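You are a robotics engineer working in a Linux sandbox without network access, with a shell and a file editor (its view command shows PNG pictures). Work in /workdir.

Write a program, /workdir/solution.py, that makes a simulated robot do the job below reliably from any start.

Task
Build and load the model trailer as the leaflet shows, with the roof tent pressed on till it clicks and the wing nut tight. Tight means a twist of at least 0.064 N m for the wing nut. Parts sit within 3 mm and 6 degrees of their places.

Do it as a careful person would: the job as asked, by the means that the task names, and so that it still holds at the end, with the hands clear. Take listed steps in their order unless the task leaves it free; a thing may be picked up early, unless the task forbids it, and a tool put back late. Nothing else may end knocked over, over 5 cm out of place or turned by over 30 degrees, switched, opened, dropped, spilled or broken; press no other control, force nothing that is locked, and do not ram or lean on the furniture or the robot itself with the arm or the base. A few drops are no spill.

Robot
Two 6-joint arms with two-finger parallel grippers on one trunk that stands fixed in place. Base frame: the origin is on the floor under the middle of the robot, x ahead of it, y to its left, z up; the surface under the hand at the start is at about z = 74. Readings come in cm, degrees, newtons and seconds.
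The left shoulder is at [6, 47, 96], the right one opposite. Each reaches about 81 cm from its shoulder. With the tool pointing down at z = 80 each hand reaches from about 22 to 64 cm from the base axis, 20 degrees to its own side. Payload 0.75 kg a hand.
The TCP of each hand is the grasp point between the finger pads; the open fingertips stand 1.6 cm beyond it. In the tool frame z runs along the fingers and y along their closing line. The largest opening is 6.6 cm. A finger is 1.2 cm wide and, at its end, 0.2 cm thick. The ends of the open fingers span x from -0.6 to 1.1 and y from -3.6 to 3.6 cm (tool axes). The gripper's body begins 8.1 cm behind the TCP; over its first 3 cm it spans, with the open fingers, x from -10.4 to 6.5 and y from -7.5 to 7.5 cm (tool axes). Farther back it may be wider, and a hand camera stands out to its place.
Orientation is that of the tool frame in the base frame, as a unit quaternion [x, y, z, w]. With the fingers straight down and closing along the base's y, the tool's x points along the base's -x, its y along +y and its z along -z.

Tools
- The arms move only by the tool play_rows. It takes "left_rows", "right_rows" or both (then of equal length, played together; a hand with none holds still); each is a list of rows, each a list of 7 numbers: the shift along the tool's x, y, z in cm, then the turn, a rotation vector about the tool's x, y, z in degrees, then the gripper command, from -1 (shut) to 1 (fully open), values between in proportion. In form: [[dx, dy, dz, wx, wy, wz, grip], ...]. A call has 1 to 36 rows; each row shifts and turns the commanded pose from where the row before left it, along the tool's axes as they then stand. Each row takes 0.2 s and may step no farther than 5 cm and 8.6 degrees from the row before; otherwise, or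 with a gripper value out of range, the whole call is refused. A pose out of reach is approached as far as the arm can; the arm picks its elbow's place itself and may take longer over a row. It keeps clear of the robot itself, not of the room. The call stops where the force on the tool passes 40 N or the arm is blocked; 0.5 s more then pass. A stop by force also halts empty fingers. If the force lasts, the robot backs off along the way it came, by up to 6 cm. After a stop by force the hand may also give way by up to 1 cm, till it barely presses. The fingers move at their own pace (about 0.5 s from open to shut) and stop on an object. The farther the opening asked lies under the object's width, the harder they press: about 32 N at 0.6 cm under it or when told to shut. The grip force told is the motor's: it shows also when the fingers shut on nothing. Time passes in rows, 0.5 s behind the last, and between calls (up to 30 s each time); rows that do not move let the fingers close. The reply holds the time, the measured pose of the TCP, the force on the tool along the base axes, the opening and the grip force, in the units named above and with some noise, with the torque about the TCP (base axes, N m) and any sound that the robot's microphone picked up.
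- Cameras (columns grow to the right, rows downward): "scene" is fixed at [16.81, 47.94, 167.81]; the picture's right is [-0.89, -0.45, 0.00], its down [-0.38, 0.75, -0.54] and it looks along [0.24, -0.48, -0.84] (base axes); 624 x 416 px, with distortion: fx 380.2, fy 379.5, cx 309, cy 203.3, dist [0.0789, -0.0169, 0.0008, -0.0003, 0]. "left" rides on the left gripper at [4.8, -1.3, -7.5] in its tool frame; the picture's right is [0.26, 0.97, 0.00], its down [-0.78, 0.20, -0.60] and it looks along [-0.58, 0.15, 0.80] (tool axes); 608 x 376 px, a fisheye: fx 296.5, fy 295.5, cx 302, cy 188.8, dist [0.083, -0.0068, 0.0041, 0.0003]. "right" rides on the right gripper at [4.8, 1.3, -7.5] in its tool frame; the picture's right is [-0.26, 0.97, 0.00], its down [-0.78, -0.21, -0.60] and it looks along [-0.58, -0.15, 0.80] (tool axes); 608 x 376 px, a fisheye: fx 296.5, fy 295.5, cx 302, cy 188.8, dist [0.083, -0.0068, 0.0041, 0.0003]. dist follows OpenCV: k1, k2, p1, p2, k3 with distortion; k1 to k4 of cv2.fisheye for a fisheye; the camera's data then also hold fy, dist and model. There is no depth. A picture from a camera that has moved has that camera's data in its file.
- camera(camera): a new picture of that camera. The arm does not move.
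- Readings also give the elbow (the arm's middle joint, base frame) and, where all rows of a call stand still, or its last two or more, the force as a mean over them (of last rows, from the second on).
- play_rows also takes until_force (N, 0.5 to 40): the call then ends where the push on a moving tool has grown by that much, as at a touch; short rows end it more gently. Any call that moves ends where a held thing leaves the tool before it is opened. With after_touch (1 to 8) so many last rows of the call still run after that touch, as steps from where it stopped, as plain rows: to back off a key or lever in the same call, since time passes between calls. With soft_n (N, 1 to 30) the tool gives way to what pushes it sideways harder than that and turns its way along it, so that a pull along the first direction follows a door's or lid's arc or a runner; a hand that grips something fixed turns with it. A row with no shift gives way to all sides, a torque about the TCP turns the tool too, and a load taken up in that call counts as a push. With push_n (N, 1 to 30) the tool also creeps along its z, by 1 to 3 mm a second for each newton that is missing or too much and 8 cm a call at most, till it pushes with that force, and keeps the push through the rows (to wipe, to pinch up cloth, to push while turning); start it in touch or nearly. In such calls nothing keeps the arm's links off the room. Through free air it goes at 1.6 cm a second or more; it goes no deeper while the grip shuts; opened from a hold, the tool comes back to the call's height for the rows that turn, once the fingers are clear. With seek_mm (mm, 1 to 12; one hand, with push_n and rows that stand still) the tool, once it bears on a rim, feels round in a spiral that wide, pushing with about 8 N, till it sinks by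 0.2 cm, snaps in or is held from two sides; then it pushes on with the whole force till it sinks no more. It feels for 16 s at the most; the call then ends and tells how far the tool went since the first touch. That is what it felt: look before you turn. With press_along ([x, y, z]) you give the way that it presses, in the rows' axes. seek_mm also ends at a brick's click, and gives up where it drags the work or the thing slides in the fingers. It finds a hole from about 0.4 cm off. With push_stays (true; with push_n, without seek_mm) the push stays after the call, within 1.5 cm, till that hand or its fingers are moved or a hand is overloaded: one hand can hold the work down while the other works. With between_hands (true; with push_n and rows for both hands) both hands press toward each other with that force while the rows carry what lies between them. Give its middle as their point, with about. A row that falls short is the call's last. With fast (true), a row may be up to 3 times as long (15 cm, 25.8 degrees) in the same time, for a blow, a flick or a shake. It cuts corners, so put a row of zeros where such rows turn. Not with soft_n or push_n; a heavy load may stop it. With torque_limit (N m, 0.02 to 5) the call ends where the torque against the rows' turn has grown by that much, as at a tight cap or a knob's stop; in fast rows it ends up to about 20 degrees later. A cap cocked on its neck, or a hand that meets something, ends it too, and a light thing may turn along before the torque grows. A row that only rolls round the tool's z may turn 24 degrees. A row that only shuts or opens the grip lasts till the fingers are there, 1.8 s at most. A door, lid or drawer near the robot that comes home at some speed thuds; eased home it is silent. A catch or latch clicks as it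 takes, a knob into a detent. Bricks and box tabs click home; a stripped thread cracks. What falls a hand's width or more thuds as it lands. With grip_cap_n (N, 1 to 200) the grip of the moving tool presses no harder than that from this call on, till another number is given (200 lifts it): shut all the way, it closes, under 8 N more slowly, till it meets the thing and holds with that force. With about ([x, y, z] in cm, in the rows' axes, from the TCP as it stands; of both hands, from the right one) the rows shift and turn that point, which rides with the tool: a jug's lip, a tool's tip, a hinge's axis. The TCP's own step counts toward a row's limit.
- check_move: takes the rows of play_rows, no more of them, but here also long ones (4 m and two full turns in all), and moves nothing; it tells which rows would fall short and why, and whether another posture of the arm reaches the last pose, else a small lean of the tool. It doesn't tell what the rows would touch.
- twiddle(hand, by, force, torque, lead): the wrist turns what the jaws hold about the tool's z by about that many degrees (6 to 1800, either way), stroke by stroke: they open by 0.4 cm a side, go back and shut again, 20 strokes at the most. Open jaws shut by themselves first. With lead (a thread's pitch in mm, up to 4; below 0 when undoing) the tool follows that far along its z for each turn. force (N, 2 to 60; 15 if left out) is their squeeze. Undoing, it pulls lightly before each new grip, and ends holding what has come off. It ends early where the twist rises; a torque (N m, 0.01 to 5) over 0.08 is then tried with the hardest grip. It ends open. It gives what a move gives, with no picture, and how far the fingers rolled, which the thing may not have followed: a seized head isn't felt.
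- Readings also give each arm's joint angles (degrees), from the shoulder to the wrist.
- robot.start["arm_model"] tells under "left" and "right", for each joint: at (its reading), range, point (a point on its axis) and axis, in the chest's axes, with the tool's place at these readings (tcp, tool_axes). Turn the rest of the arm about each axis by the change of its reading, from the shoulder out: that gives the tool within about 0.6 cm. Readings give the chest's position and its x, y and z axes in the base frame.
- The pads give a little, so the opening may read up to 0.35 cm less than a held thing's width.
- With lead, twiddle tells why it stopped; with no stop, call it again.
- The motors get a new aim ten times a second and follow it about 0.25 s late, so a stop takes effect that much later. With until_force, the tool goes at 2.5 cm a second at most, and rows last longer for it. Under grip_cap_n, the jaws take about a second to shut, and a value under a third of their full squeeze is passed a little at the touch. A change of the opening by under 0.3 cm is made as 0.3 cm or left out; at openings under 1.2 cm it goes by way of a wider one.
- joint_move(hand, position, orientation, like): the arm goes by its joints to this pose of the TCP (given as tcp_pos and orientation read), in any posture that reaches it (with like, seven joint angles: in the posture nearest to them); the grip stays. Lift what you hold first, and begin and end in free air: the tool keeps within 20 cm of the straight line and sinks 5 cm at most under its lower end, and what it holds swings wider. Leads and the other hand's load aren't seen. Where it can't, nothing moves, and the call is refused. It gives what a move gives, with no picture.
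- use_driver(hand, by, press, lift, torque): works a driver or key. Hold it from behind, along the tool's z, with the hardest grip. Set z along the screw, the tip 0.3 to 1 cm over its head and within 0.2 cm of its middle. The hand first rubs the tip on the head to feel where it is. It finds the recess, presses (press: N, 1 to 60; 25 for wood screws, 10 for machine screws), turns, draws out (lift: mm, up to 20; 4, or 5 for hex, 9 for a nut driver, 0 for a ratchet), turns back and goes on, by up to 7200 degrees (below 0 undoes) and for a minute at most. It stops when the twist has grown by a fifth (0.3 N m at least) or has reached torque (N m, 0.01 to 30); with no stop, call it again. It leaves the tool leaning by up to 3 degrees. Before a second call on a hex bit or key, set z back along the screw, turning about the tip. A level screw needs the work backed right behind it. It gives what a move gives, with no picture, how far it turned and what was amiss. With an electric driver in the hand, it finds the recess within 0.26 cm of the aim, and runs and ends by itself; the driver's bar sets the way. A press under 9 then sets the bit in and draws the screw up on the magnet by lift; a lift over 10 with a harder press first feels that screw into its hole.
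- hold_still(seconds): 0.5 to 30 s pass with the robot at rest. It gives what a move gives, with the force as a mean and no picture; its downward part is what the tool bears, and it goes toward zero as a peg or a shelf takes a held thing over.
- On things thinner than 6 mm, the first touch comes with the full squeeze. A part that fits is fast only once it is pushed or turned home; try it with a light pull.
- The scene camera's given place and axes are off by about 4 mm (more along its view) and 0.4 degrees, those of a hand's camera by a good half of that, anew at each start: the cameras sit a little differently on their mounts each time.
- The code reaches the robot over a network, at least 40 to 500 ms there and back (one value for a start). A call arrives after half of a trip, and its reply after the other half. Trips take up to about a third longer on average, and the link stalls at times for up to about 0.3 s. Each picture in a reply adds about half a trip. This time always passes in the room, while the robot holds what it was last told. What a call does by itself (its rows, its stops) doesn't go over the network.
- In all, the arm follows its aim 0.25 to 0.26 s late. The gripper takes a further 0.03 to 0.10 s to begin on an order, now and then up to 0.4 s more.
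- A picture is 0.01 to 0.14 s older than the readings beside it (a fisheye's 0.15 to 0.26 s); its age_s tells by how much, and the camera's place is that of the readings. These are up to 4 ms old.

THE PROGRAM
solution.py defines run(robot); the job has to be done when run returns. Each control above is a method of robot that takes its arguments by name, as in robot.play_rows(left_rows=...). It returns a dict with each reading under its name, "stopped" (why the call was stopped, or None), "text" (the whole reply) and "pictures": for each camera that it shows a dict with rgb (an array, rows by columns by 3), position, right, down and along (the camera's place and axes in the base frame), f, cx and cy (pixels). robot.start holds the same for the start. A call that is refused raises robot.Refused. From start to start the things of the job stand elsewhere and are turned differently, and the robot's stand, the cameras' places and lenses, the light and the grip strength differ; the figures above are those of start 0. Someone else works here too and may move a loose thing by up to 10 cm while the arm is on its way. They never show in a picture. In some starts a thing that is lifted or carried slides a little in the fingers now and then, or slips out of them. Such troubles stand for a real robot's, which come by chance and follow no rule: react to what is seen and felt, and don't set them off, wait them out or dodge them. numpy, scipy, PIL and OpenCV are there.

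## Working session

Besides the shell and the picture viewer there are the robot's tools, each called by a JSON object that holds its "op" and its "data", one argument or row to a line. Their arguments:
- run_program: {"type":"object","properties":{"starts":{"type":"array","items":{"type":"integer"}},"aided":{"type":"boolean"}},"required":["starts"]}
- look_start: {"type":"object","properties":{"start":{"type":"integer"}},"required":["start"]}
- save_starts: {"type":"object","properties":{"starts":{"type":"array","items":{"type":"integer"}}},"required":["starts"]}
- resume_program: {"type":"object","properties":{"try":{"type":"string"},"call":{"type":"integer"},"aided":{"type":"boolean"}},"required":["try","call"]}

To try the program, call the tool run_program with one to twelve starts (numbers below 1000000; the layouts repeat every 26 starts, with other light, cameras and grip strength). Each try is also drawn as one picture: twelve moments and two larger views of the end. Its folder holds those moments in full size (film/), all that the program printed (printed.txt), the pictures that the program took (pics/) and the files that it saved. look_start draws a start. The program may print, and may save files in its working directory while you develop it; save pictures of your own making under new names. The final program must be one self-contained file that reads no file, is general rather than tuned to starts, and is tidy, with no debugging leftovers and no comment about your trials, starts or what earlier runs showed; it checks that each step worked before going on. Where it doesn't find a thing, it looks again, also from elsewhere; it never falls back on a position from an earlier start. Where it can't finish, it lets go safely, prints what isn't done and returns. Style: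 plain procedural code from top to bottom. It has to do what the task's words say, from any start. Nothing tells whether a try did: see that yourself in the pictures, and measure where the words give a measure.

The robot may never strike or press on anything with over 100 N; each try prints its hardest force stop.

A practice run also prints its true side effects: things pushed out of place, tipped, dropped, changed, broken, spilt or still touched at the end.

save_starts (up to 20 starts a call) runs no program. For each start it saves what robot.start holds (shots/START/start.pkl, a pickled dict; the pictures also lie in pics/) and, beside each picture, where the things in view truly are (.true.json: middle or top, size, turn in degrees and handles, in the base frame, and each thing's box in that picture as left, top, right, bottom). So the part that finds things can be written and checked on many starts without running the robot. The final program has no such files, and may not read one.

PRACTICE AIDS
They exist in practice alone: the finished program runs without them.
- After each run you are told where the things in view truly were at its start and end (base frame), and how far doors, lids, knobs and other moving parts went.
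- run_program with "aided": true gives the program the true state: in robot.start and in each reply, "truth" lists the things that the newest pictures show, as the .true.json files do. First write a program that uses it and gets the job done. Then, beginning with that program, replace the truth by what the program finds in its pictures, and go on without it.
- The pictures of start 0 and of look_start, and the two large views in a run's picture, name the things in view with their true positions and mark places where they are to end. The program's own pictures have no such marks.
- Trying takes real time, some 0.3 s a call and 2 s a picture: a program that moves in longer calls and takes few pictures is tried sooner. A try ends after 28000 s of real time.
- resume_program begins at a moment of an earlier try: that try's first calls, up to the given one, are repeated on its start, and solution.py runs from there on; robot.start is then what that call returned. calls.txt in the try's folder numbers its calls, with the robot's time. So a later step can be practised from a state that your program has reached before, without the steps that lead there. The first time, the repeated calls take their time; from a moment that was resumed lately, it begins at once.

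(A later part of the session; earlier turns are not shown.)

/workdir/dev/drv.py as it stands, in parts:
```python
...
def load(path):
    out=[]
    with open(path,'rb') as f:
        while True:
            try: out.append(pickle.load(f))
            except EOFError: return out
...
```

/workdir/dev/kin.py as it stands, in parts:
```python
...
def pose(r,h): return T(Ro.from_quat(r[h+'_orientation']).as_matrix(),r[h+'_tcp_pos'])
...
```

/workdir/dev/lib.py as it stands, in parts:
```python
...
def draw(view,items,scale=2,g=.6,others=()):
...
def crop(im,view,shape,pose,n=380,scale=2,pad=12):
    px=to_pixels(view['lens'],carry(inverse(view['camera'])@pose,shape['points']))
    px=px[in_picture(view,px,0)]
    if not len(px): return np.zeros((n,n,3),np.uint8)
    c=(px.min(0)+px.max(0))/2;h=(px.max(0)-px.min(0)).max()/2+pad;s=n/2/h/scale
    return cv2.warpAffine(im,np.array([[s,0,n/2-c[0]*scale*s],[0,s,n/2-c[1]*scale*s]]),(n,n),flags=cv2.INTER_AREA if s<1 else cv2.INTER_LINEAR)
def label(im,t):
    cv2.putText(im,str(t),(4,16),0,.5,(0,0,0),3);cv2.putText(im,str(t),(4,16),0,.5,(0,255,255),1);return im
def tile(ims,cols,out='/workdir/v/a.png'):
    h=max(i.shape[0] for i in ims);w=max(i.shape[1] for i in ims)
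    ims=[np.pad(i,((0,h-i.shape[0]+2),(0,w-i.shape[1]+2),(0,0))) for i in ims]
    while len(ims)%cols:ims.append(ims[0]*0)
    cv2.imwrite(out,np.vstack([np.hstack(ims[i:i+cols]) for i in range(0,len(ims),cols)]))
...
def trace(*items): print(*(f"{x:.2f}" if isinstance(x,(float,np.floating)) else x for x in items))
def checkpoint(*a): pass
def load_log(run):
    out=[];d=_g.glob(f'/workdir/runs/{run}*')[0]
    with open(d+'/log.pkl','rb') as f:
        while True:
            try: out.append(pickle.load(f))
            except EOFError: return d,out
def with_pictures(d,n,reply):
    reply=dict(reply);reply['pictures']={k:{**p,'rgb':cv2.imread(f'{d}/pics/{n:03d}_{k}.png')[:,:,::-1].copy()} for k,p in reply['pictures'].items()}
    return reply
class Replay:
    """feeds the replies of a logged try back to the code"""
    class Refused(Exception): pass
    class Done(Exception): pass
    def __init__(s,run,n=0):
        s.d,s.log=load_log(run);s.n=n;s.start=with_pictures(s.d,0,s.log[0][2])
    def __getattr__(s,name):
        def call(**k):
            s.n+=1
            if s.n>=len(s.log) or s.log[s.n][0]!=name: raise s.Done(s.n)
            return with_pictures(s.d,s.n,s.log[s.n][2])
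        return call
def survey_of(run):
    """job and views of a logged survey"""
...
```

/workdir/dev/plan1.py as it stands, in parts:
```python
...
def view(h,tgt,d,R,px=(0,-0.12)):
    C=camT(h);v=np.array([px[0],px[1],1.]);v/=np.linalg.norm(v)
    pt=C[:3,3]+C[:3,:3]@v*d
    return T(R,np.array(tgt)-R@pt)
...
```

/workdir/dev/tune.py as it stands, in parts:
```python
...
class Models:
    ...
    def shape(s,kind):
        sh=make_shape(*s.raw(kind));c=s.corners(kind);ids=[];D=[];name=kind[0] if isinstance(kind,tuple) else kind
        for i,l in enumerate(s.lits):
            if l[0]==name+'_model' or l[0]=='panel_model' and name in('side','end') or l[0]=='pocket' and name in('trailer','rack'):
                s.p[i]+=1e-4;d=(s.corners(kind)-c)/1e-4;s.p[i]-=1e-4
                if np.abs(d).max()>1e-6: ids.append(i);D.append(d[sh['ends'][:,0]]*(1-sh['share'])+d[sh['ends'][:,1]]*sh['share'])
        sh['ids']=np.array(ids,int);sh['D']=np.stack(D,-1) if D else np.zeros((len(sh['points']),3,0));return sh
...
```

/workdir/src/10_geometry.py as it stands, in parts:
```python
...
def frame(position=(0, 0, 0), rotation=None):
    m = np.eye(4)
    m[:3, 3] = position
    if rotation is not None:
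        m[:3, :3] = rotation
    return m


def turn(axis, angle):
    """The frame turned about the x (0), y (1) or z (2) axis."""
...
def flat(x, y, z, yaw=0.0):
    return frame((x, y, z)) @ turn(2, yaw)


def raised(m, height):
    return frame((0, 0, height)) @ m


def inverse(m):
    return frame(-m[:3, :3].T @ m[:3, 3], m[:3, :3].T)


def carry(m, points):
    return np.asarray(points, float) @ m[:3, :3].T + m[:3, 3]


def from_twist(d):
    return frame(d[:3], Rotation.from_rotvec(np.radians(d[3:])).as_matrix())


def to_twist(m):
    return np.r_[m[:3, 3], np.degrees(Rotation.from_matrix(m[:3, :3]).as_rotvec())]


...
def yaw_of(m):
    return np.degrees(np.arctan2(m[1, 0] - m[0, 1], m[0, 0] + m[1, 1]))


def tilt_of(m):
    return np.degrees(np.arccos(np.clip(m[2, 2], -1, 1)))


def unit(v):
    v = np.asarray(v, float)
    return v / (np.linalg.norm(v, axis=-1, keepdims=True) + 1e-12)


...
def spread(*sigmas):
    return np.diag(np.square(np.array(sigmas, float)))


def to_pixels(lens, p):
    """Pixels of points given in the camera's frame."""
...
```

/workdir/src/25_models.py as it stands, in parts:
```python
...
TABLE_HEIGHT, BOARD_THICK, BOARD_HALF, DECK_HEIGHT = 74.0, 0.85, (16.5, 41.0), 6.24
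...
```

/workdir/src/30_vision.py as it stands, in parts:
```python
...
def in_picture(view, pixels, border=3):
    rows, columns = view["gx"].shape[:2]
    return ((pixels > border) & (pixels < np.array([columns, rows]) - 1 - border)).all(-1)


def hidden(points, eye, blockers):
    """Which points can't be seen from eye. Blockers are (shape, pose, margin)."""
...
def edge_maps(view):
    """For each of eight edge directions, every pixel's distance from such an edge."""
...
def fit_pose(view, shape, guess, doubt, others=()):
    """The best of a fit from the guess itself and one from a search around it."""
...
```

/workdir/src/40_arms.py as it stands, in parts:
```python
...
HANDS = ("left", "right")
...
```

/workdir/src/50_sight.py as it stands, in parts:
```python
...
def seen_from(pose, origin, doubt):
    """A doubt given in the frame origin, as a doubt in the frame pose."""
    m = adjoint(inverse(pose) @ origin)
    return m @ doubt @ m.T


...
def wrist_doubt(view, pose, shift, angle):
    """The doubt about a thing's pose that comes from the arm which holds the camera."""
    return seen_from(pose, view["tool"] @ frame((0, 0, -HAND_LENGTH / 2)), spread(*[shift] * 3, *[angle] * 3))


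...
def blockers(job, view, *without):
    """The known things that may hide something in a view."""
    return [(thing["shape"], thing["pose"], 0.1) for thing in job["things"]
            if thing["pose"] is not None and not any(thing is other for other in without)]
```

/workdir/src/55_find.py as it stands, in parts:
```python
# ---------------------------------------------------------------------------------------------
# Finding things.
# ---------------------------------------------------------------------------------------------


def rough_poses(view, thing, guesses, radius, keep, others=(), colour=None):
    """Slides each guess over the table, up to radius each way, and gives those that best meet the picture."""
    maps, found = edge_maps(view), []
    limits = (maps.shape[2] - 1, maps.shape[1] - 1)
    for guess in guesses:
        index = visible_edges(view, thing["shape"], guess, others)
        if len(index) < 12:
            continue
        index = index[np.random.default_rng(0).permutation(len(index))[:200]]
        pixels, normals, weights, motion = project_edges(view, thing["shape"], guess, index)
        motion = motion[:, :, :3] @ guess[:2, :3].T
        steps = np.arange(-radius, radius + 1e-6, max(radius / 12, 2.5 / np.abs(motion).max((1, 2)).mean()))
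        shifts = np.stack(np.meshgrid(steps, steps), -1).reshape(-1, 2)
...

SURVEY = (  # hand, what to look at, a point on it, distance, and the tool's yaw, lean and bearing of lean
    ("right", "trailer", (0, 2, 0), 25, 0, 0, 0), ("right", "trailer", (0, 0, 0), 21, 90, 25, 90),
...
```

View /workdir/v/a.png

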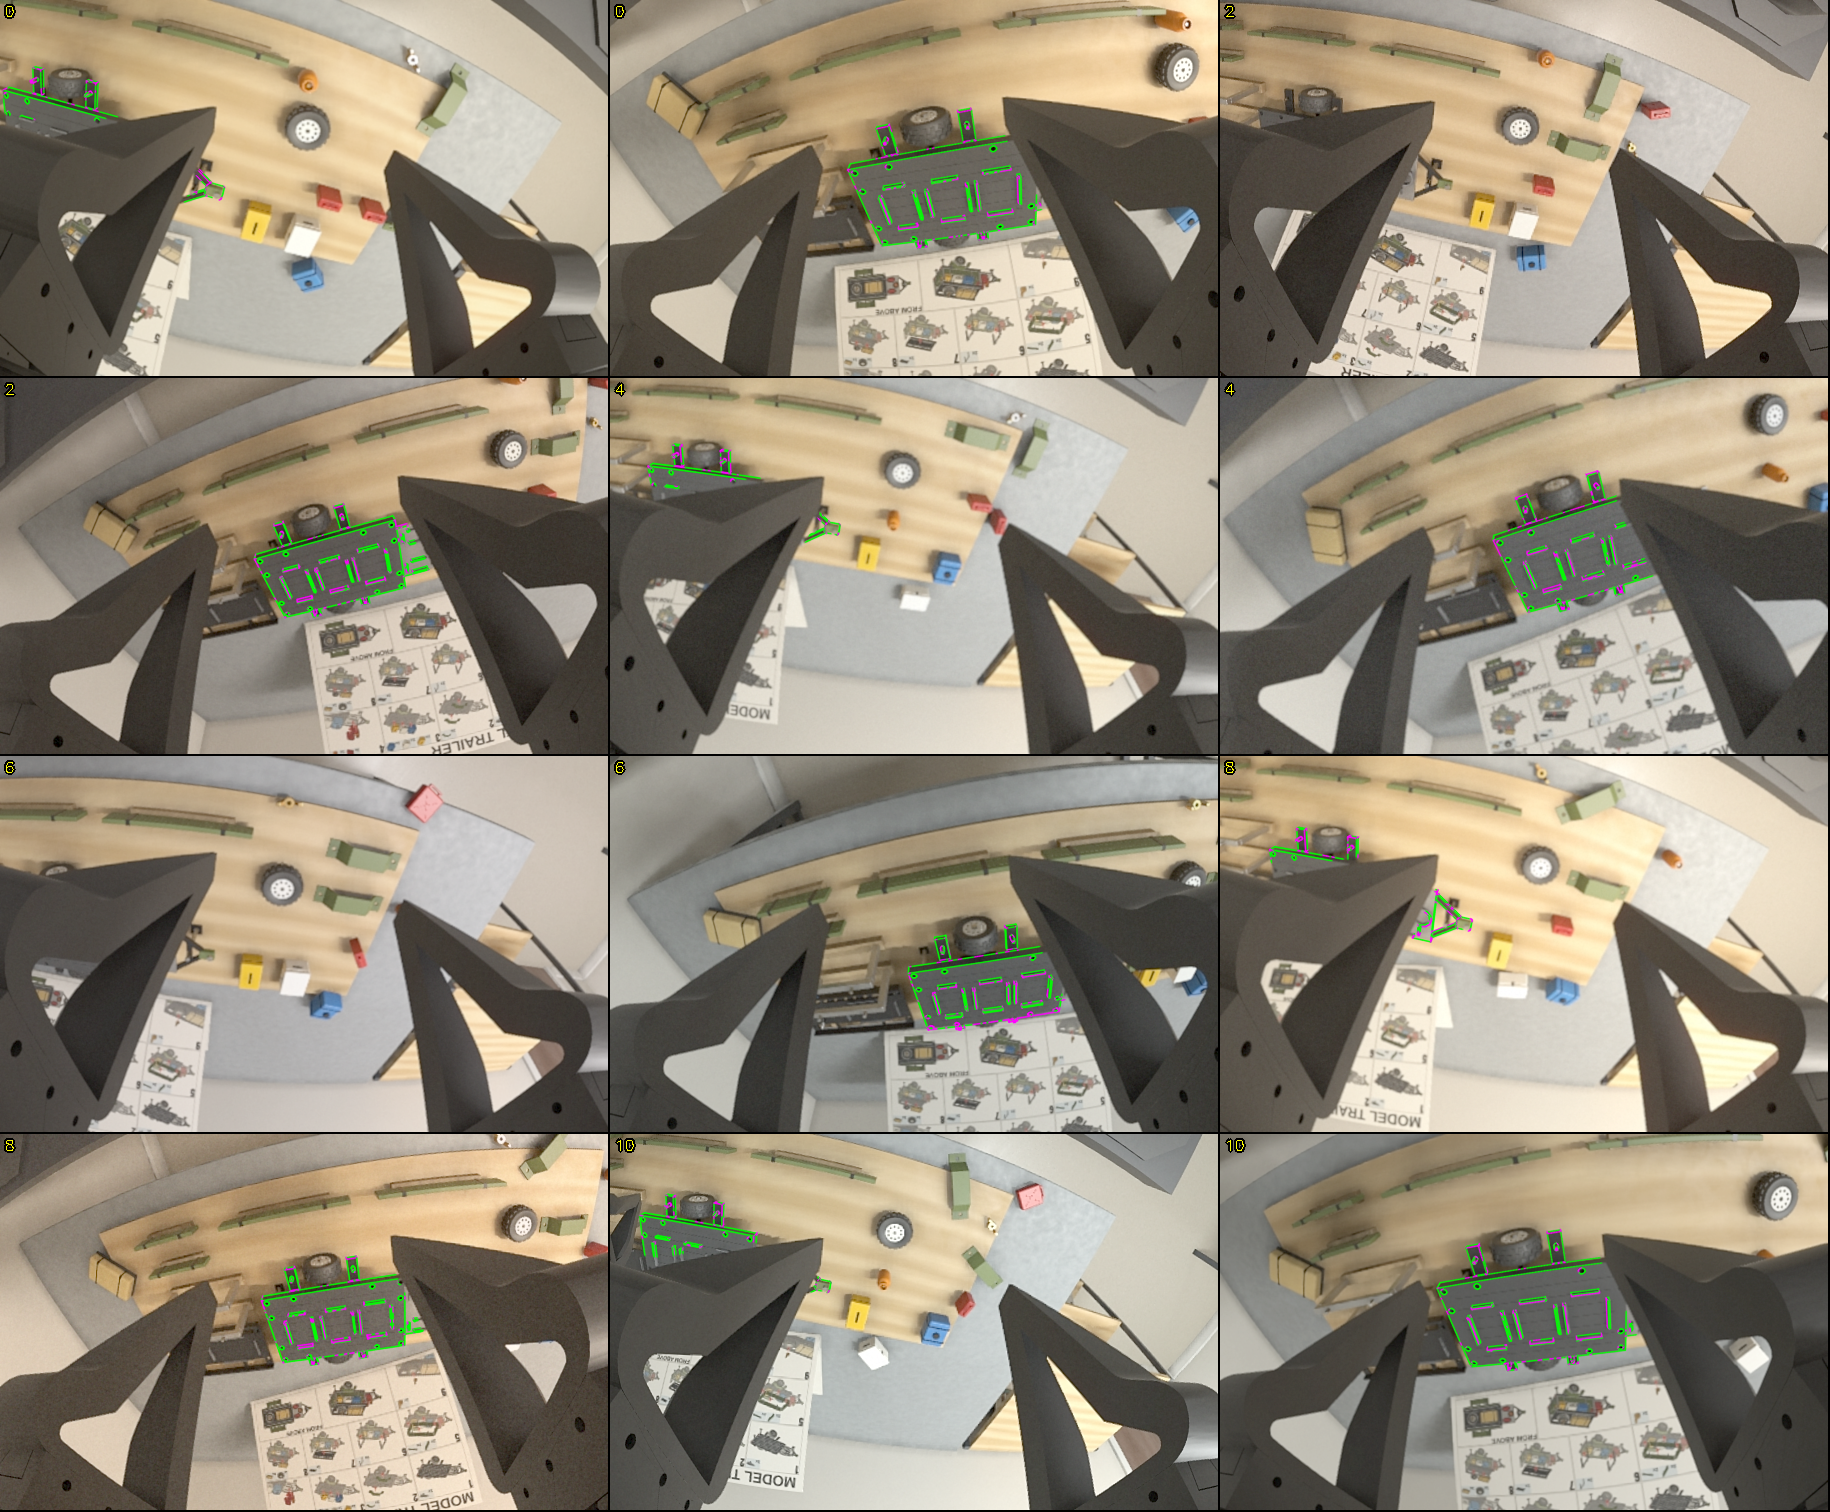

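```bash
cd /workdir; ls runs/011_start8 runs/011_start8/pics runs/008_start0/pics | head -120 | tr '\n' ' '; head -8 runs/011_start8/calls.txt | cut -c1-150; du -sh runs
```

```text
runs/008_start0/pics: 000_left.json 000_left.png 000_right.json 000_right.png 000_scene.json 000_scene.png 004_right.json 004_right.png 007_right.json 007_right.png 009_right.json 009_right.png 012_right.json 012_right.png 015_right.json 015_right.png 017_right.json 017_right.png 021_left.json 021_left.png 024_left.json 024_left.png 027_left.json 027_left.png 029_left.json 029_left.png 032_left.json 032_left.png 035_left.json 035_left.png 037_left.json 037_left.png 040_left.json 040_left.png 048_right.json 048_right.png 054_right.json 054_right.png 072_right.json 072_right.png  runs/011_start8: calls.txt ck_30.pkl film film.png log.pkl pics printed.txt solution.py  runs/011_start8/pics: 000_left.json 000_left.png 000_right.json 000_right.png 000_scene.json 000_scene.png 004_right.json 004_right.png 007_right.json 007_right.png 009_right.json 009_right.png 012_right.json 012_right.png 014_right.json 014_right.png 017_right.json 017_right.png 021_left.json 021_left.png 024_left.json 024_left.png 027_left.json 027_left.png 029_left.json 029_left.png 032_left.json 032_left.png 034_left.json 034_left.png 037_left.json 037_left.png 040_left.json 040_left.png 044_right.json 044_right.png 047_right.json 047_right.png 056_right.json 056_right.png 1 5.4 s play_rows
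2 7.8 s play_rows
3 7.9 s camera
4 13.3 s play_rows
5 13.3 s camera
6 17.9 s play_rows
7 18.0 s camera
8 23.7 s play_rows
380M	runs
```

```bash
cd /workdir/dev; df -h /workdir | tail -1; python3 - <<'E'
s=open('lib.py').read()
a=s.index('def load_log');b=s.index('class Replay')
s=s[:a]+'''_PIC={}
def load_log(run):
    out=[];d=(_g.glob(f'/workdir/runs/{run}') or _g.glob(f'/workdir/runs/{run}*'))[0]
    with open(d+'/log.pkl','rb') as f:
        while True:
            try: out.append(pickle.load(f))
            except EOFError: break
    numbers=sorted({int(_o.path.basename(p).split('_')[0]) for p in _g.glob(d+'/pics/*.png')})
    calls=[i for i,e in enumerate(out) if e[2]['pictures']]
    _PIC[d]=dict(zip(calls[::-1],numbers[::-1])) if len(calls)!=len(numbers) else dict(zip(calls,numbers))
    return d,out
def with_pictures(d,n,reply):
    reply=dict(reply);reply['pictures']={k:{**p,'rgb':cv2.imread(f'{d}/pics/{_PIC[d][n]:03d}_{k}.png')[:,:,::-1].copy()} for k,p in reply['pictures'].items()}
    return reply
'''+s[b:]
open('lib.py','w').write(s)
E
python3 - <<'E'
from lib import *
job,views=survey_of('011_start8')
tile([label(cv2.resize(draw(v,[],1,g=1),None,fx=.75,fy=.75,interpolation=cv2.INTER_AREA),i) for i,v in enumerate(views)],4)
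E
```

```text
/dev/vda        252G  2.1G   80G   3% /
```

View /workdir/v/a.png

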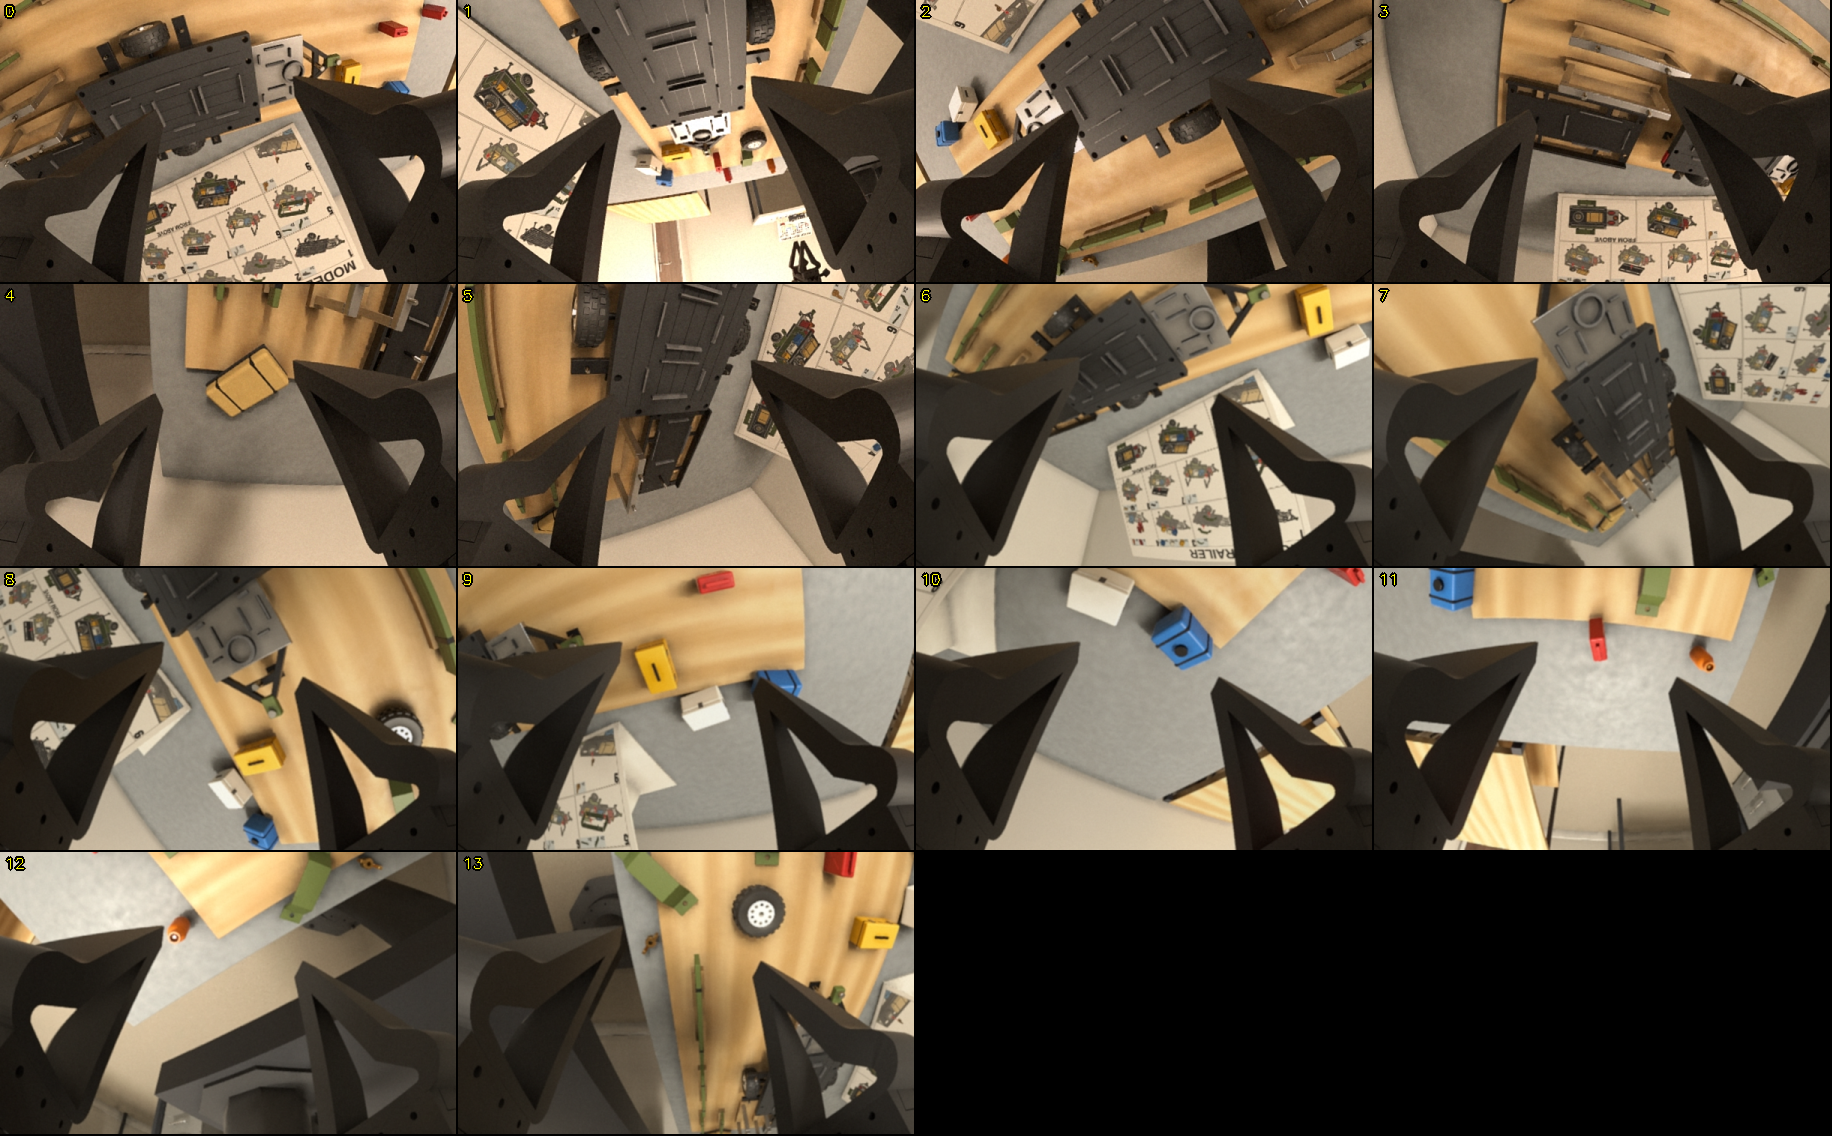

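```bash
cd /workdir; cat lay.py; python3 - <<'E'
import json,glob
t=json.load(open(glob.glob('/workdir/shots/1/**/*scene*.true.json',recursive=True)[0]))
print(t.keys())
for x in t['things'][:6]+t['things'][9:10]: print(x)
E
```

```text
import json,pickle,collections
names=collections.Counter()
for s in range(26):
    T={}
    for c in ['scene','left','right']:
        for t in json.load(open(f'shots/{s}/pics/000_{c}.true.json'))['things']:
            T[(t['name'],tuple(t['centre']))]=t
    for k in T: names[k[0]]+=1
    r=[t for t in T.values() if t['name']=='roof rack']
    o=(r[0]['centre'][0]-56.5,r[0]['centre'][1]+35.8) if r else (0,0)
    out=[]
    for k in sorted(T):
        t=T[k]
        if t['yaw']==-90 and t['tilt']==0 and t['name'] in('long side panel','short end panel','rack hoop','roof rack'): continue
        out.append('%s(%.0f,%.0f,%.1f y%d%s)'%(t['name'].split()[-1],t['centre'][0],t['centre'][1],t['foot_top_z'][0],t['yaw'],' T%d'%t['tilt'] if t['tilt'] else ''))
    print(s,'off %.1f %.1f'%o,' '.join(out))
print(names)
dict_keys(['time_s', 'things'])
{'name': 'model water tank', 'centre': [64.6, 27.6, 76.5], 'size': [4.2, 5.6, 3.9], 'yaw': 38.0, 'tilt': 10, 'foot_top_z': [74.0, 79.0], 'box': [182, 224, 200, 243]}
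{'name': 'model cool box', 'centre': [57.0, 27.7, 76.6], 'size': [4.1, 5.5, 3.4], 'yaw': -90.0, 'tilt': 0, 'foot_top_z': [74.9, 78.3], 'box': [196, 232, 219, 253]}
{'name': 'model tool chest', 'centre': [57.0, 20.4, 76.4], 'size': [3.4, 5.8, 3.1], 'yaw': -90.0, 'tilt': 0, 'foot_top_z': [74.9, 78.0], 'box': [214, 220, 235, 239]}
{'name': 'model gas bottle', 'centre': [49.0, 23.2, 77.1], 'size': [2.2, 2.2, 4.4], 'yaw': -90.0, 'tilt': 0, 'foot_top_z': [74.9, 79.3], 'box': [234, 237, 241, 250]}
{'name': 'model fuel can', 'centre': [43.6, 42.0, 76.2], 'size': [3.4, 1.6, 4.5], 'yaw': -22.0, 'tilt': 0, 'foot_top_z': [74.0, 78.5], 'box': [203, 284, 214, 302]}
{'name': 'model mudguard', 'centre': [41.5, 32.7, 76.0], 'size': [10.2, 2.6, 2.2], 'yaw': -90.0, 'tilt': 0, 'foot_top_z': [74.9, 77.1], 'box': [222, 265, 251, 291]}
{'name': 'model fuel can', 'centre': [26.1, 26.3, 74.8], 'size': [3.4, 1.6, 4.5], 'yaw': -123.0, 'tilt': 90, 'foot_top_z': [74.0, 75.6], 'box': [284, 279, 297, 294]}
```

```bash
cd /workdir/dev; cat >> lib.py <<'E'
KIND={'model water tank':'tank','model cool box':'cooler','model tool chest':'chest','model gas bottle':'bottle','model fuel can':'can','model mudguard':'mudguard','long side panel':'side','short end panel':'end','rack hoop':'hoop','roof rack':'rack','trailer spare wheel':'wheel'}
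def truth_of(start):
    T={}
    for c in ['scene','left','right']:
        for t in json.load(open(f'/workdir/shots/{start%26}/pics/000_{c}.true.json'))['things']: T[(t['name'],tuple(t['centre']))]={**t,'kind':KIND[t['name']]}
    return list(T.values())
def truth_pose(t,shape):
    low,high=shape['bounds'][:,0].min(0),shape['bounds'][:,1].max(0)
    swap=(t['size'][0]>t['size'][1])!=(high[0]-low[0]>high[1]-low[1])
    return flat(*t['centre'],t['yaw']+90*swap)@frame(-(low+high)/2)
STARTS11=[1,6,8,10,11,14,15,16,17,21,23,25]
E
cat > col.py <<'E'
from lib import *
import collections
S=collections.defaultdict(list)
def feats(rgb):
    L=np.log(rgb.astype(float)+6);return np.stack([L[...,0]-L[...,1],L[...,2]-L[...,1],L.mean(-1)],-1)
def sample(view,pts):
    px=to_pixels(view['lens'],carry(inverse(view['camera']),pts));ok=in_picture(view,px)&(carry(inverse(view['camera']),pts)[:,2]>1)
    ok[ok]=~hidden(pts[ok],view['camera'][:3,3],view['hand']+[(job['trailer']['shape'],job['trailer']['pose'],.3)])
    p=px[ok].astype(int);return feats(view['lens']['rgb'][p[:,1],p[:,0]])
for s in STARTS11:
    job,views=survey_of(f'011_start{s}');B=job['board']['pose']
    g=np.mgrid[-16:16:1.,-40:40:1.].reshape(2,-1).T;wood=carry(B,np.c_[g,0*g[:,0]])
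    g=np.mgrid[-20:30:1.,-55:55:1.].reshape(2,-1).T;g=g[((np.abs(g[:,1])>42)&(g[:,0]<16))|(g[:,0]<-17.5)|((g[:,0]>17.5)&(g[:,1]>17))];tab=carry(B,np.c_[g,0*g[:,0]-.85])
    for h in HANDS:
        W=np.median(np.vstack([sample(v,wood) for v in views if v['by']==h]),0);T=np.median(np.vstack([sample(v,tab) for v in views if v['by']==h]),0)
        print(s,h,'wood',W,'table',T,'diff',W-T)
        for v in views:
            if v['by']!=h: continue
            w=sample(v,wood)
            if len(w)<40: continue
            w=np.median(w,0);S['wood'].append(w-W);t=sample(v,tab)
            if len(t)>40: S['table'].append(np.median(t,0)-w)
            for t in truth_of(s):
                if t['tilt']>15: continue
                th=[x for x in job['things'] if x['kind']==t['kind']][0];pose=truth_pose(t,th['shape'])
                pts=th['skin'];c=pts.mean(0);pts=carry(pose,c+(pts-c)*(.6 if t['kind'] not in('hoop','rack','mudguard') else .97))
                if np.linalg.norm(pose[:3,3]-v['camera'][:3,3])>36: continue
                f=sample(v,pts)
                if len(f)>.8*len(pts): S[t['kind']].append(np.median(f,0)-w)
for k,a in S.items():
    a=np.array(a);print(k,len(a),'med',np.median(a,0),'p5',np.percentile(a,5,0),'p95',np.percentile(a,95,0))
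pickle.dump(dict(S),open('col.pkl','wb'))
im=np.full((900,900,3),255,np.uint8);cols=dict(wood=(0,120,200),table=(128,128,128),tank=(255,0,0),cooler=(200,200,0),chest=(0,220,220),bottle=(0,128,255),can=(0,0,255),mudguard=(0,160,0),side=(0,255,0),end=(100,255,100),hoop=(255,0,255),rack=(0,0,0),wheel=(90,0,90))
for k,a in S.items():
    for p in a: cv2.circle(im,(int(400+p[0]*300),int(550-p[1]*300)),2,cols[k],-1)
cv2.imwrite('/workdir/v/a.png',im)
E
python3 col.py
```

```text
1 left wood [ 0.22 -0.38  4.7 ] table [ 0.02 -0.03  4.97] diff [ 0.2  -0.35 -0.27]
1 right wood [ 0.22 -0.37  4.71] table [ 0.03 -0.06  4.93] diff [ 0.18 -0.31 -0.22]
6 left wood [ 0.21 -0.35  4.73] table [0.01 0.   4.96] diff [ 0.2  -0.35 -0.23]
6 right wood [ 0.15 -0.32  4.67] table [-0.04 -0.01  4.87] diff [ 0.18 -0.3  -0.21]
8 left wood [ 0.22 -0.43  4.9 ] table [ 0.03 -0.08  5.07] diff [ 0.19 -0.35 -0.17]
8 right wood [ 0.26 -0.42  4.87] table [ 0.1  -0.13  5.  ] diff [ 0.17 -0.3  -0.13]
10 left wood [ 0.16 -0.36  4.74] table [-0.05 -0.02  4.97] diff [ 0.2  -0.34 -0.24]
10 right wood [ 0.16 -0.33  4.69] table [-0.02 -0.03  4.81] diff [ 0.18 -0.3  -0.12]
11 left wood [ 0.2  -0.36  4.64] table [ 0.   -0.01  4.81] diff [ 0.2  -0.35 -0.17]
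11 right wood [ 0.17 -0.29  4.81] table [-0.01  0.    4.86] diff [ 0.18 -0.29 -0.05]
14 left wood [ 0.24 -0.4   4.76] table [ 0.04 -0.05  4.96] diff [ 0.2  -0.35 -0.2 ]
14 right wood [ 0.2  -0.35  4.64] table [ 0.01 -0.04  4.75] diff [ 0.18 -0.31 -0.11]
15 left wood [ 0.23 -0.42  4.84] table [ 0.04 -0.06  5.05] diff [ 0.2  -0.35 -0.21]
15 right wood [ 0.2  -0.36  4.84] table [ 0.03 -0.06  5.01] diff [ 0.17 -0.3  -0.17]
16 left wood [ 0.21 -0.35  4.78] table [ 0.01 -0.01  4.95] diff [ 0.2  -0.35 -0.17]
16 right wood [ 0.18 -0.31  4.76] table [ 0.   -0.01  4.87] diff [ 0.18 -0.3  -0.11]
17 left wood [ 0.21 -0.39  4.72] table [ 0.01 -0.04  4.98] diff [ 0.2  -0.35 -0.26]
17 right wood [ 0.19 -0.34  4.78] table [ 0.01 -0.04  5.05] diff [ 0.18 -0.3  -0.27]
21 left wood [ 0.22 -0.38  4.71] table [ 0.02 -0.03  4.91] diff [ 0.2  -0.35 -0.2 ]
21 right wood [ 0.17 -0.28  4.73] table [0.   0.01 4.86] diff [ 0.17 -0.29 -0.13]
23 left wood [ 0.21 -0.38  4.8 ] table [ 0.01 -0.03  4.97] diff [ 0.2  -0.35 -0.17]
23 right wood [ 0.17 -0.32  4.66] table [-0.01 -0.02  4.71] diff [ 0.18 -0.3  -0.05]
25 left wood [ 0.25 -0.42  4.78] table [ 0.06 -0.07  5.02] diff [ 0.2  -0.35 -0.24]
25 right wood [ 0.21 -0.38  4.91] table [ 0.03 -0.07  5.  ] diff [ 0.18 -0.3  -0.09]
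wood 168 med [ 0.   -0.    0.08] p5 [-0.04 -0.03 -0.3 ] p95 [0.01 0.06 0.34]
table 168 med [-0.19  0.32  0.13] p5 [-0.21  0.25 -0.06] p95 [-0.15  0.36  0.31]
cooler 26 med [-0.18  0.32  0.56] p5 [-0.22  0.    0.35] p95 [-0.06  0.36  0.78]
chest 43 med [ 0.07 -1.03 -0.05] p5 [-0.01 -1.34 -0.31] p95 [ 0.08 -0.63  0.25]
side 58 med [-0.15 -0.15 -0.42] p5 [-0.26 -0.23 -0.86] p95 [-0.01  0.01  0.07]
tank 29 med [-0.7   0.75 -0.25] p5 [-0.78  0.32 -0.64] p95 [-0.27  0.79  0.05]
bottle 18 med [ 0.43 -0.66 -0.48] p5 [ 0.35 -0.9  -0.9 ] p95 [ 0.49 -0.41 -0.16]
can 25 med [ 0.7   0.25 -0.46] p5 [ 0.27  0.02 -1.07] p95 [0.9  0.3  0.07]
mudguard 19 med [-0.26 -0.08 -0.35] p5 [-0.28 -0.19 -0.58] p95 [-0.19  0.01 -0.14]
wheel 14 med [-0.18  0.32 -0.07] p5 [-0.19  0.29 -0.61] p95 [-0.15  0.34  0.25]
hoop 36 med [-0.01  0.04 -0.13] p5 [-0.09 -0.03 -0.3 ] p95 [ 0.02  0.2  -0.04]
rack 12 med [-0.11  0.22 -1.05] p5 [-0.13  0.21 -1.07] p95 [-0.1   0.23 -1.01]
```

View /workdir/v/a.png

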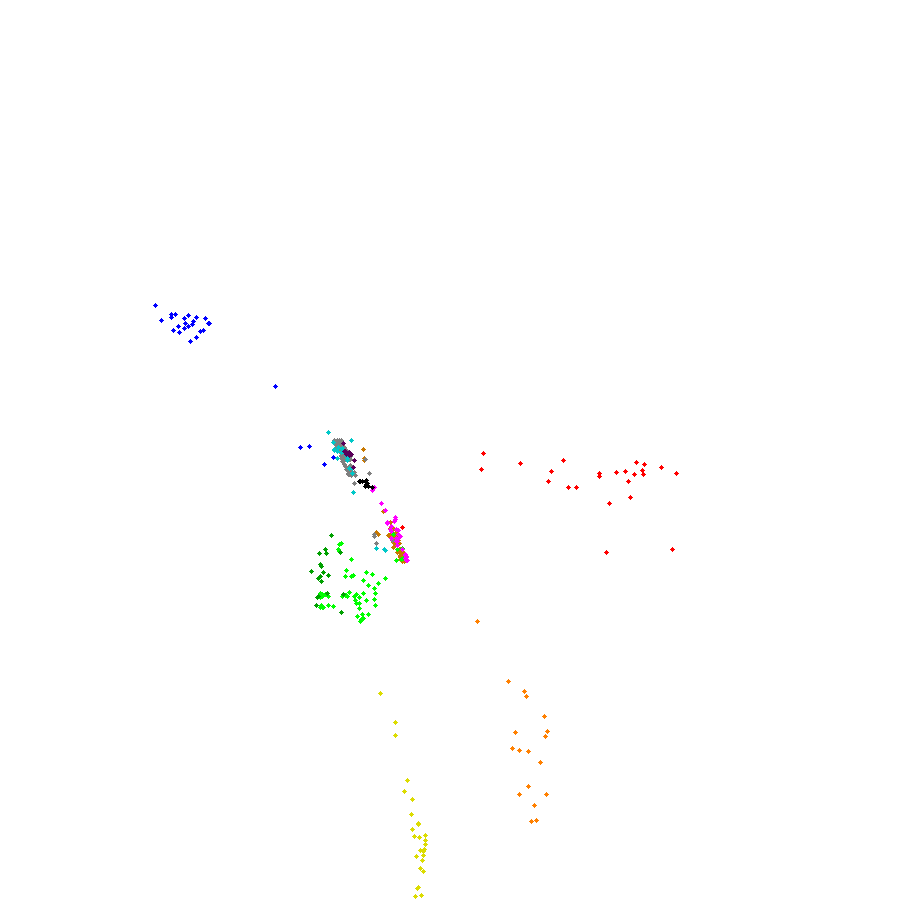

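```bash
cd /workdir; python3 - <<'E'
s=open('src/55_find.py').read()
a=s.index('SURVEY = (')
new='''def ground_height(job, points):
    """The height of the board or table under each point."""
    board = job["board"]["pose"]
    on_board = (np.abs(carry(inverse(board), points)[..., :2]) < BOARD_HALF).all(-1)
    return board[2, 3] - BOARD_THICK * ~on_board


def rested(job, thing, pose):
    """The pose, raised or lowered until the thing touches the board or table."""
    points = carry(pose, thing["skin"])
    return raised(pose, (ground_height(job, points) - points[:, 2]).max())


def rest_guesses(job, thing, spot, rest):
    """Ways in which a thing may lie at a spot on one of its sides, also leaning on the board's edge."""
    middle, size = thing["skin"].mean(0), np.ptp(thing["skin"], axis=0).max()
    board = job["board"]["pose"]
    local = carry(inverse(board), (*spot, 0))[:2]
    beyond = np.abs(local) - BOARD_HALF
    outward = yaw_of(board) + (90 * np.sign(local[1]) if beyond[1] > beyond[0] else 180 * (local[0] < 0))
    tilts = (0, min(16, 55 / size)) if -1.5 < beyond.max() < size / 2 + 1 else (0,)
    upright = rest[2, 2] > 0.9
    span = 1 if upright and thing["kind"] in ROUND else 180 if abs(rest[2, 2]) > 0.9 and thing["kind"] != "rack" else 360
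    return [rested(job, thing, flat(*spot, 0, outward) @ turn(1, tilt) @ turn(2, yaw) @ rest @ frame(-middle))
            for tilt in tilts for yaw in np.arange(0, span, np.clip(90 / size, 6, 20))]


def tint_map(view, kind):
    """How well each pixel's colour suits a kind of part, washed out by glare or not."""
    logs = np.log(cv2.blur(view["lens"]["rgb"], (3, 3)) + np.float32(6))
    chroma = logs[..., ::2] - logs[..., 1:2]
    pale, full = np.array(TINTS[kind], np.float32)
    share = np.clip((chroma - pale) @ (full - pale) / ((full - pale) @ (full - pale)), 0, 1)
    return np.exp(-((chroma - pale - share[..., None] * (full - pale)) ** 2).sum(2) / (2 * 0.08**2))


def open_map(view, known):
    """1 where the picture shows neither the fingers nor one of the known things."""
    mask = np.ones(view["gx"].shape[:2], np.uint8)
    for shape, pose, _ in [*view["hand"], *known]:
        for solid in shape["solids"]:
            local = carry(inverse(view["camera"]) @ pose, solid)
            if np.ptp(solid[:, 1]) < 2 * BOARD_HALF[1] - 1 and local[:, 2].max() > 1:
                local = ((local[:, None] + local[::len(local) // 8 + 1]) / 2).reshape(-1, 3)
                outline = cv2.convexHull(to_pixels(view["lens"], local[local[:, 2] > 0.3]).astype(np.int32))
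                cv2.fillConvexPoly(mask, outline, 0)
    return cv2.erode(mask, np.ones((9, 9), np.uint8))


def likely_spots(job, thing, views, count):
    """Spots on the table where the views show the thing's colour with edges that nothing known explains."""
    cell, board = 0.5, job["board"]
    local = np.stack(np.meshgrid(np.arange(-23, 34, cell), np.arange(-54, 54, cell), [0], indexing="ij"), -1)[:, :, 0]
    ground = carry(board["pose"], local)
    ground[..., 2] = ground_height(job, ground) + min(1.5, 0.6 * np.ptp(thing["skin"], axis=0).min())
    rim = carry(board["pose"], board["shape"]["points"][(np.abs(board["shape"]["points"][:, :2]) > np.array(BOARD_HALF) - 0.01).any(1)])
    total, weight = 0, 0.3
    for view in views:
        seen, back = open_map(view, blockers(job, view, thing)), inverse(view["camera"])
        edges = (edge_maps(view).min(0) < 1.5).astype(np.uint8) * seen
        for pixel in to_pixels(view["lens"], carry(back, rim)).astype(int):
            cv2.circle(edges, tuple(map(int, pixel)), 6, 0, -1)
        tint = tint_map(view, thing["kind"])
        evidence = cv2.GaussianBlur(tint * seen * np.minimum(1, 3 * cv2.blur(edges.astype(np.float32), (21, 21))), (0, 0), 4)
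        points = carry(back, ground)
        pixels = to_pixels(view["lens"], points).astype(np.float32)
        steep = (view["camera"][2, 3] - ground[..., 2]) / np.linalg.norm(points, axis=2)
        share = cv2.remap(seen, pixels, None, cv2.INTER_NEAREST) * (points[..., 2] > 1) * steep**3 * 30 / np.linalg.norm(points, axis=2)
        total, weight = total + share * cv2.remap(evidence, pixels, None, cv2.INTER_LINEAR), weight + share
    scores, spots = cv2.GaussianBlur((total / weight).astype(np.float32), (0, 0), 1.5), []
    while len(spots) < count and scores.max() > 0.04:
        at = np.unravel_index(scores.argmax(), scores.shape)
        spots.append(ground[at])
        scores[np.linalg.norm(ground - ground[at], axis=2) < 3] = 0
    return spots


def agree(job, thing, pose, doubt, views):
    """Fits a pose to several views in turn. Gives it with a score of how well they bear it out."""
    hits, edges, tints = 0, 12, []
    for view in views:
        slack = wrist_doubt(view, pose, 0.1, 0.25)
        fit = fit_pose(view, thing["shape"], pose, doubt + slack, blockers(job, view, thing))
        if fit["count"] == 0:
            continue
        hits, edges = hits + fit["count"] / (1 + 0.015 * fit["strayed"] ** 2), edges + fit["count"] / fit["match"]
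        info = np.linalg.inv(np.linalg.inv(fit["info"] / 4 + 1e-4 * np.eye(6)) + slack)
        doubt = np.linalg.inv(np.linalg.inv(doubt) + info)
        pose = pose @ from_twist(doubt @ info @ to_twist(inverse(pose) @ fit["pose"]))
    sunk = rested(job, thing, pose)[2, 3] - pose[2, 3]
    return hits / edges, pose


def best_views(job, thing, point, views, count):
    """The views that show the space round a point best."""
    cloud = point + 1.5 * unit(np.random.default_rng(0).normal(size=(30, 3))) * (1, 1, 0.3)
    scores = []
    for view in views:
        local = carry(inverse(view["camera"]), cloud)
        shown = in_picture(view, to_pixels(view["lens"], local), 8) & (local[:, 2] > 1)
        shown &= ~hidden(cloud, view["camera"][:3, 3], view["hand"] + blockers(job, view, thing))
        scores.append(shown.mean() ** 2 * 30 / max(18, np.linalg.norm(local[0])))
    return [views[k] for k in np.argsort(scores)[::-1][:count] if scores[k] > 0.25]


def loose_doubt(pose, thing):
    middle = frame(carry(pose, thing["skin"].mean(0)))
    return seen_from(pose, middle, spread(0.35, 0.35, 0.2, 5, 5, 7))


def locate(job, thing, views):
    """Searches the views for a loose thing. Gives its pose, or None."""
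    best = (FOUND, None)
    spots = likely_spots(job, thing, views, 4)
    for rests in ([np.eye(4)], [turn(axis, angle) for axis, angle in OTHER_RESTS[thing["kind"]]]):
        for spot in spots:
            near = best_views(job, thing, spot, views, 4)
            if not near or best[0] > SURELY_FOUND:
                continue
            others, tint = blockers(job, near[0], thing), tint_map(near[0], thing["kind"])
            for rest in rests:
                guesses = rest_guesses(job, thing, spot[:2], rest)
                for pose in rough_poses(near[0], thing, guesses, 2.5, 3, others, tint):
                    pose = rested(job, thing, pose)
                    found = agree(job, thing, pose, loose_doubt(pose, thing), near)
                    trace("   try", thing["name"], spot, rest[2, :3], len(near), found[0], to_twist(found[1]))
                    best = max(best, found, key=lambda entry: entry[0])
    return best


'''
s=s[:a]+new+s[a:]
s=s.replace('''# ---------------------------------------------------------------------------------------------


def rough''','''# ---------------------------------------------------------------------------------------------
FOUND, SURELY_FOUND = 0.5, 0.75
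ROUND = ("bottle", "wheel")
GREY, GREEN = ((0, 0), (0.05, -0.12)), ((-0.04, -0.25), (-0.02, -0.6))
TINTS = {  # the palest and the fullest look of each part's colour, as log(red / green) and log(blue / green)
    "tank": ((-0.2, 0.17), (-0.65, 0.48)), "can": ((0.35, -0.04), (1.2, -0.2)), "chest": ((0.18, -0.7), (0.32, -1.8)),
    "bottle": ((0.42, -0.65), (0.75, -1.35)), "mudguard": GREEN, "side": GREEN, "end": GREEN, "cooler": GREY,
    "wheel": GREY, "rack": GREY, "hoop": ((0, 0), (0.2, -0.35)), "tent": ((0.08, -0.25), (0.25, -0.7)),
    "nut": ((0.03, -0.1), (0.35, -0.9))}
ON_SIDE, ON_END, UPSIDE_DOWN = (0, 90), (1, 90), (0, 180)
OTHER_RESTS = {"tank": (ON_SIDE, ON_END), "cooler": (ON_SIDE, ON_END, UPSIDE_DOWN), "chest": (ON_SIDE, ON_END),
               "can": (ON_SIDE, ON_END), "bottle": (ON_SIDE,), "mudguard": (ON_SIDE, UPSIDE_DOWN), "side": (ON_SIDE,),
               "end": (ON_SIDE,), "hoop": (ON_SIDE,), "rack": (), "wheel": (ON_SIDE,), "tent": (ON_SIDE, UPSIDE_DOWN),
               "nut": (ON_SIDE, UPSIDE_DOWN)}


def rough''',1)
open('src/55_find.py','w').write(s)
E
cd dev; cat > t8.py <<'E'
from lib import *
import sys,lib
verbose=len(sys.argv)>3
if not verbose: lib.trace=lambda *a:None
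HOLD={'side 1':(-12.5,-10.05,1.33,90),'side 2':(-12.5,10.95,1.33,90),'end 1':(-13,-27.55,1.33,90),'end 2':(-8,-27.55,1.33,90),'hoop 1':(-3,-25.54,1.33,90),'hoop 2':(1.8,-25.54,1.33,90),'rack 1':(10.53,-29.05,1.08,0)}
ims=[]
for s in eval(sys.argv[2]):
    job,views=survey_of(f'{sys.argv[1]}_start{s}');T=truth_of(s);by={t['name']:t for t in job['things']};t0=time.time();out=[]
    for n,p in HOLD.items():
        th=by[n];pose=job['board']['pose']@flat(*p)
        sc,th['pose']=agree(job,th,pose,spread(.15,.15,.1,1.5,1,1),best_views(job,th,carry(pose,(0,0,2)),views,3));out.append(f'{sc:.2f}')
    for n in ['tank 1','chest 1','can 1','can 2','bottle 1','mudguard 1','mudguard 2','wheel 1','cooler 1','tent 1','nut 1']:
        th=by[n];t1=time.time();sc,th['pose']=locate(job,th,views)
        if th['pose'] is None: out.append(f'{n} NONE');ims.append(np.zeros((10,10,3),np.uint8));continue
        lo,hi=th['shape']['bounds'][:,0].min(0),th['shape']['bounds'][:,1].max(0);c=carry(th['pose'],(lo+hi)/2)
        cand=[t for t in T if t['kind']==th['kind']]
        if cand:
            t=min(cand,key=lambda t:np.linalg.norm(t['centre']-c));e=np.linalg.norm((c-t['centre'])[:2]);et=abs(tilt_of(th['pose'])-t['tilt'])
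            out.append(f'{n[:4]} {sc:.2f}'+(f' ERR {e:.1f} {et:.0f}' if e>1.2 or et>6 else ''))
        else: out.append(f"{n[:4]} {sc:.2f} {carry(inverse(job['board']['pose']),c)} T{tilt_of(th['pose']):.0f}")
        v=(best_views(job,th,c,views,1) or views)[0];ims.append(label(crop(draw(v,[(th['shape'],th['pose'])],2,g=.8),v,th['shape'],th['pose'],160),f'{s} {sc:.2f}'))
    print(s,f'{time.time()-t0:.0f}s',' | '.join(out),flush=True)
tile(ims,11)
E
python3 t8.py 011 "[1,6,8,10,11,14]"
```

```text
Traceback (most recent call last):
  File "/workdir/dev/t8.py", line 13, in <module>
    th=by[n];t1=time.time();sc,th['pose']=locate(job,th,views)
                                          ~~~~~~^^^^^^^^^^^^^^
  File "/workdir/src/55_find.py", line 169, in locate
    spots = likely_spots(job, thing, views, 4)
  File "/workdir/src/55_find.py", line 114, in likely_spots
    seen, back = open_map(view, blockers(job, view, thing)), inverse(view["camera"])
                 ~~~~~~~~^^^^^^^^^^^^^^^^^^^^^^^^^^^^^^^^^^
  File "/workdir/src/55_find.py", line 101, in open_map
    cv2.fillConvexPoly(mask, outline, 0)
    ~~~~~~~~~~~~~~~~~~^^^^^^^^^^^^^^^^^^
cv2.error: OpenCV(4.12.0) /io/opencv/modules/imgproc/src/drawing.cpp:2404: error: (-215:Assertion failed) points.checkVector(2, CV_32S) >= 0 in function 'fillConvexPoly'
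```

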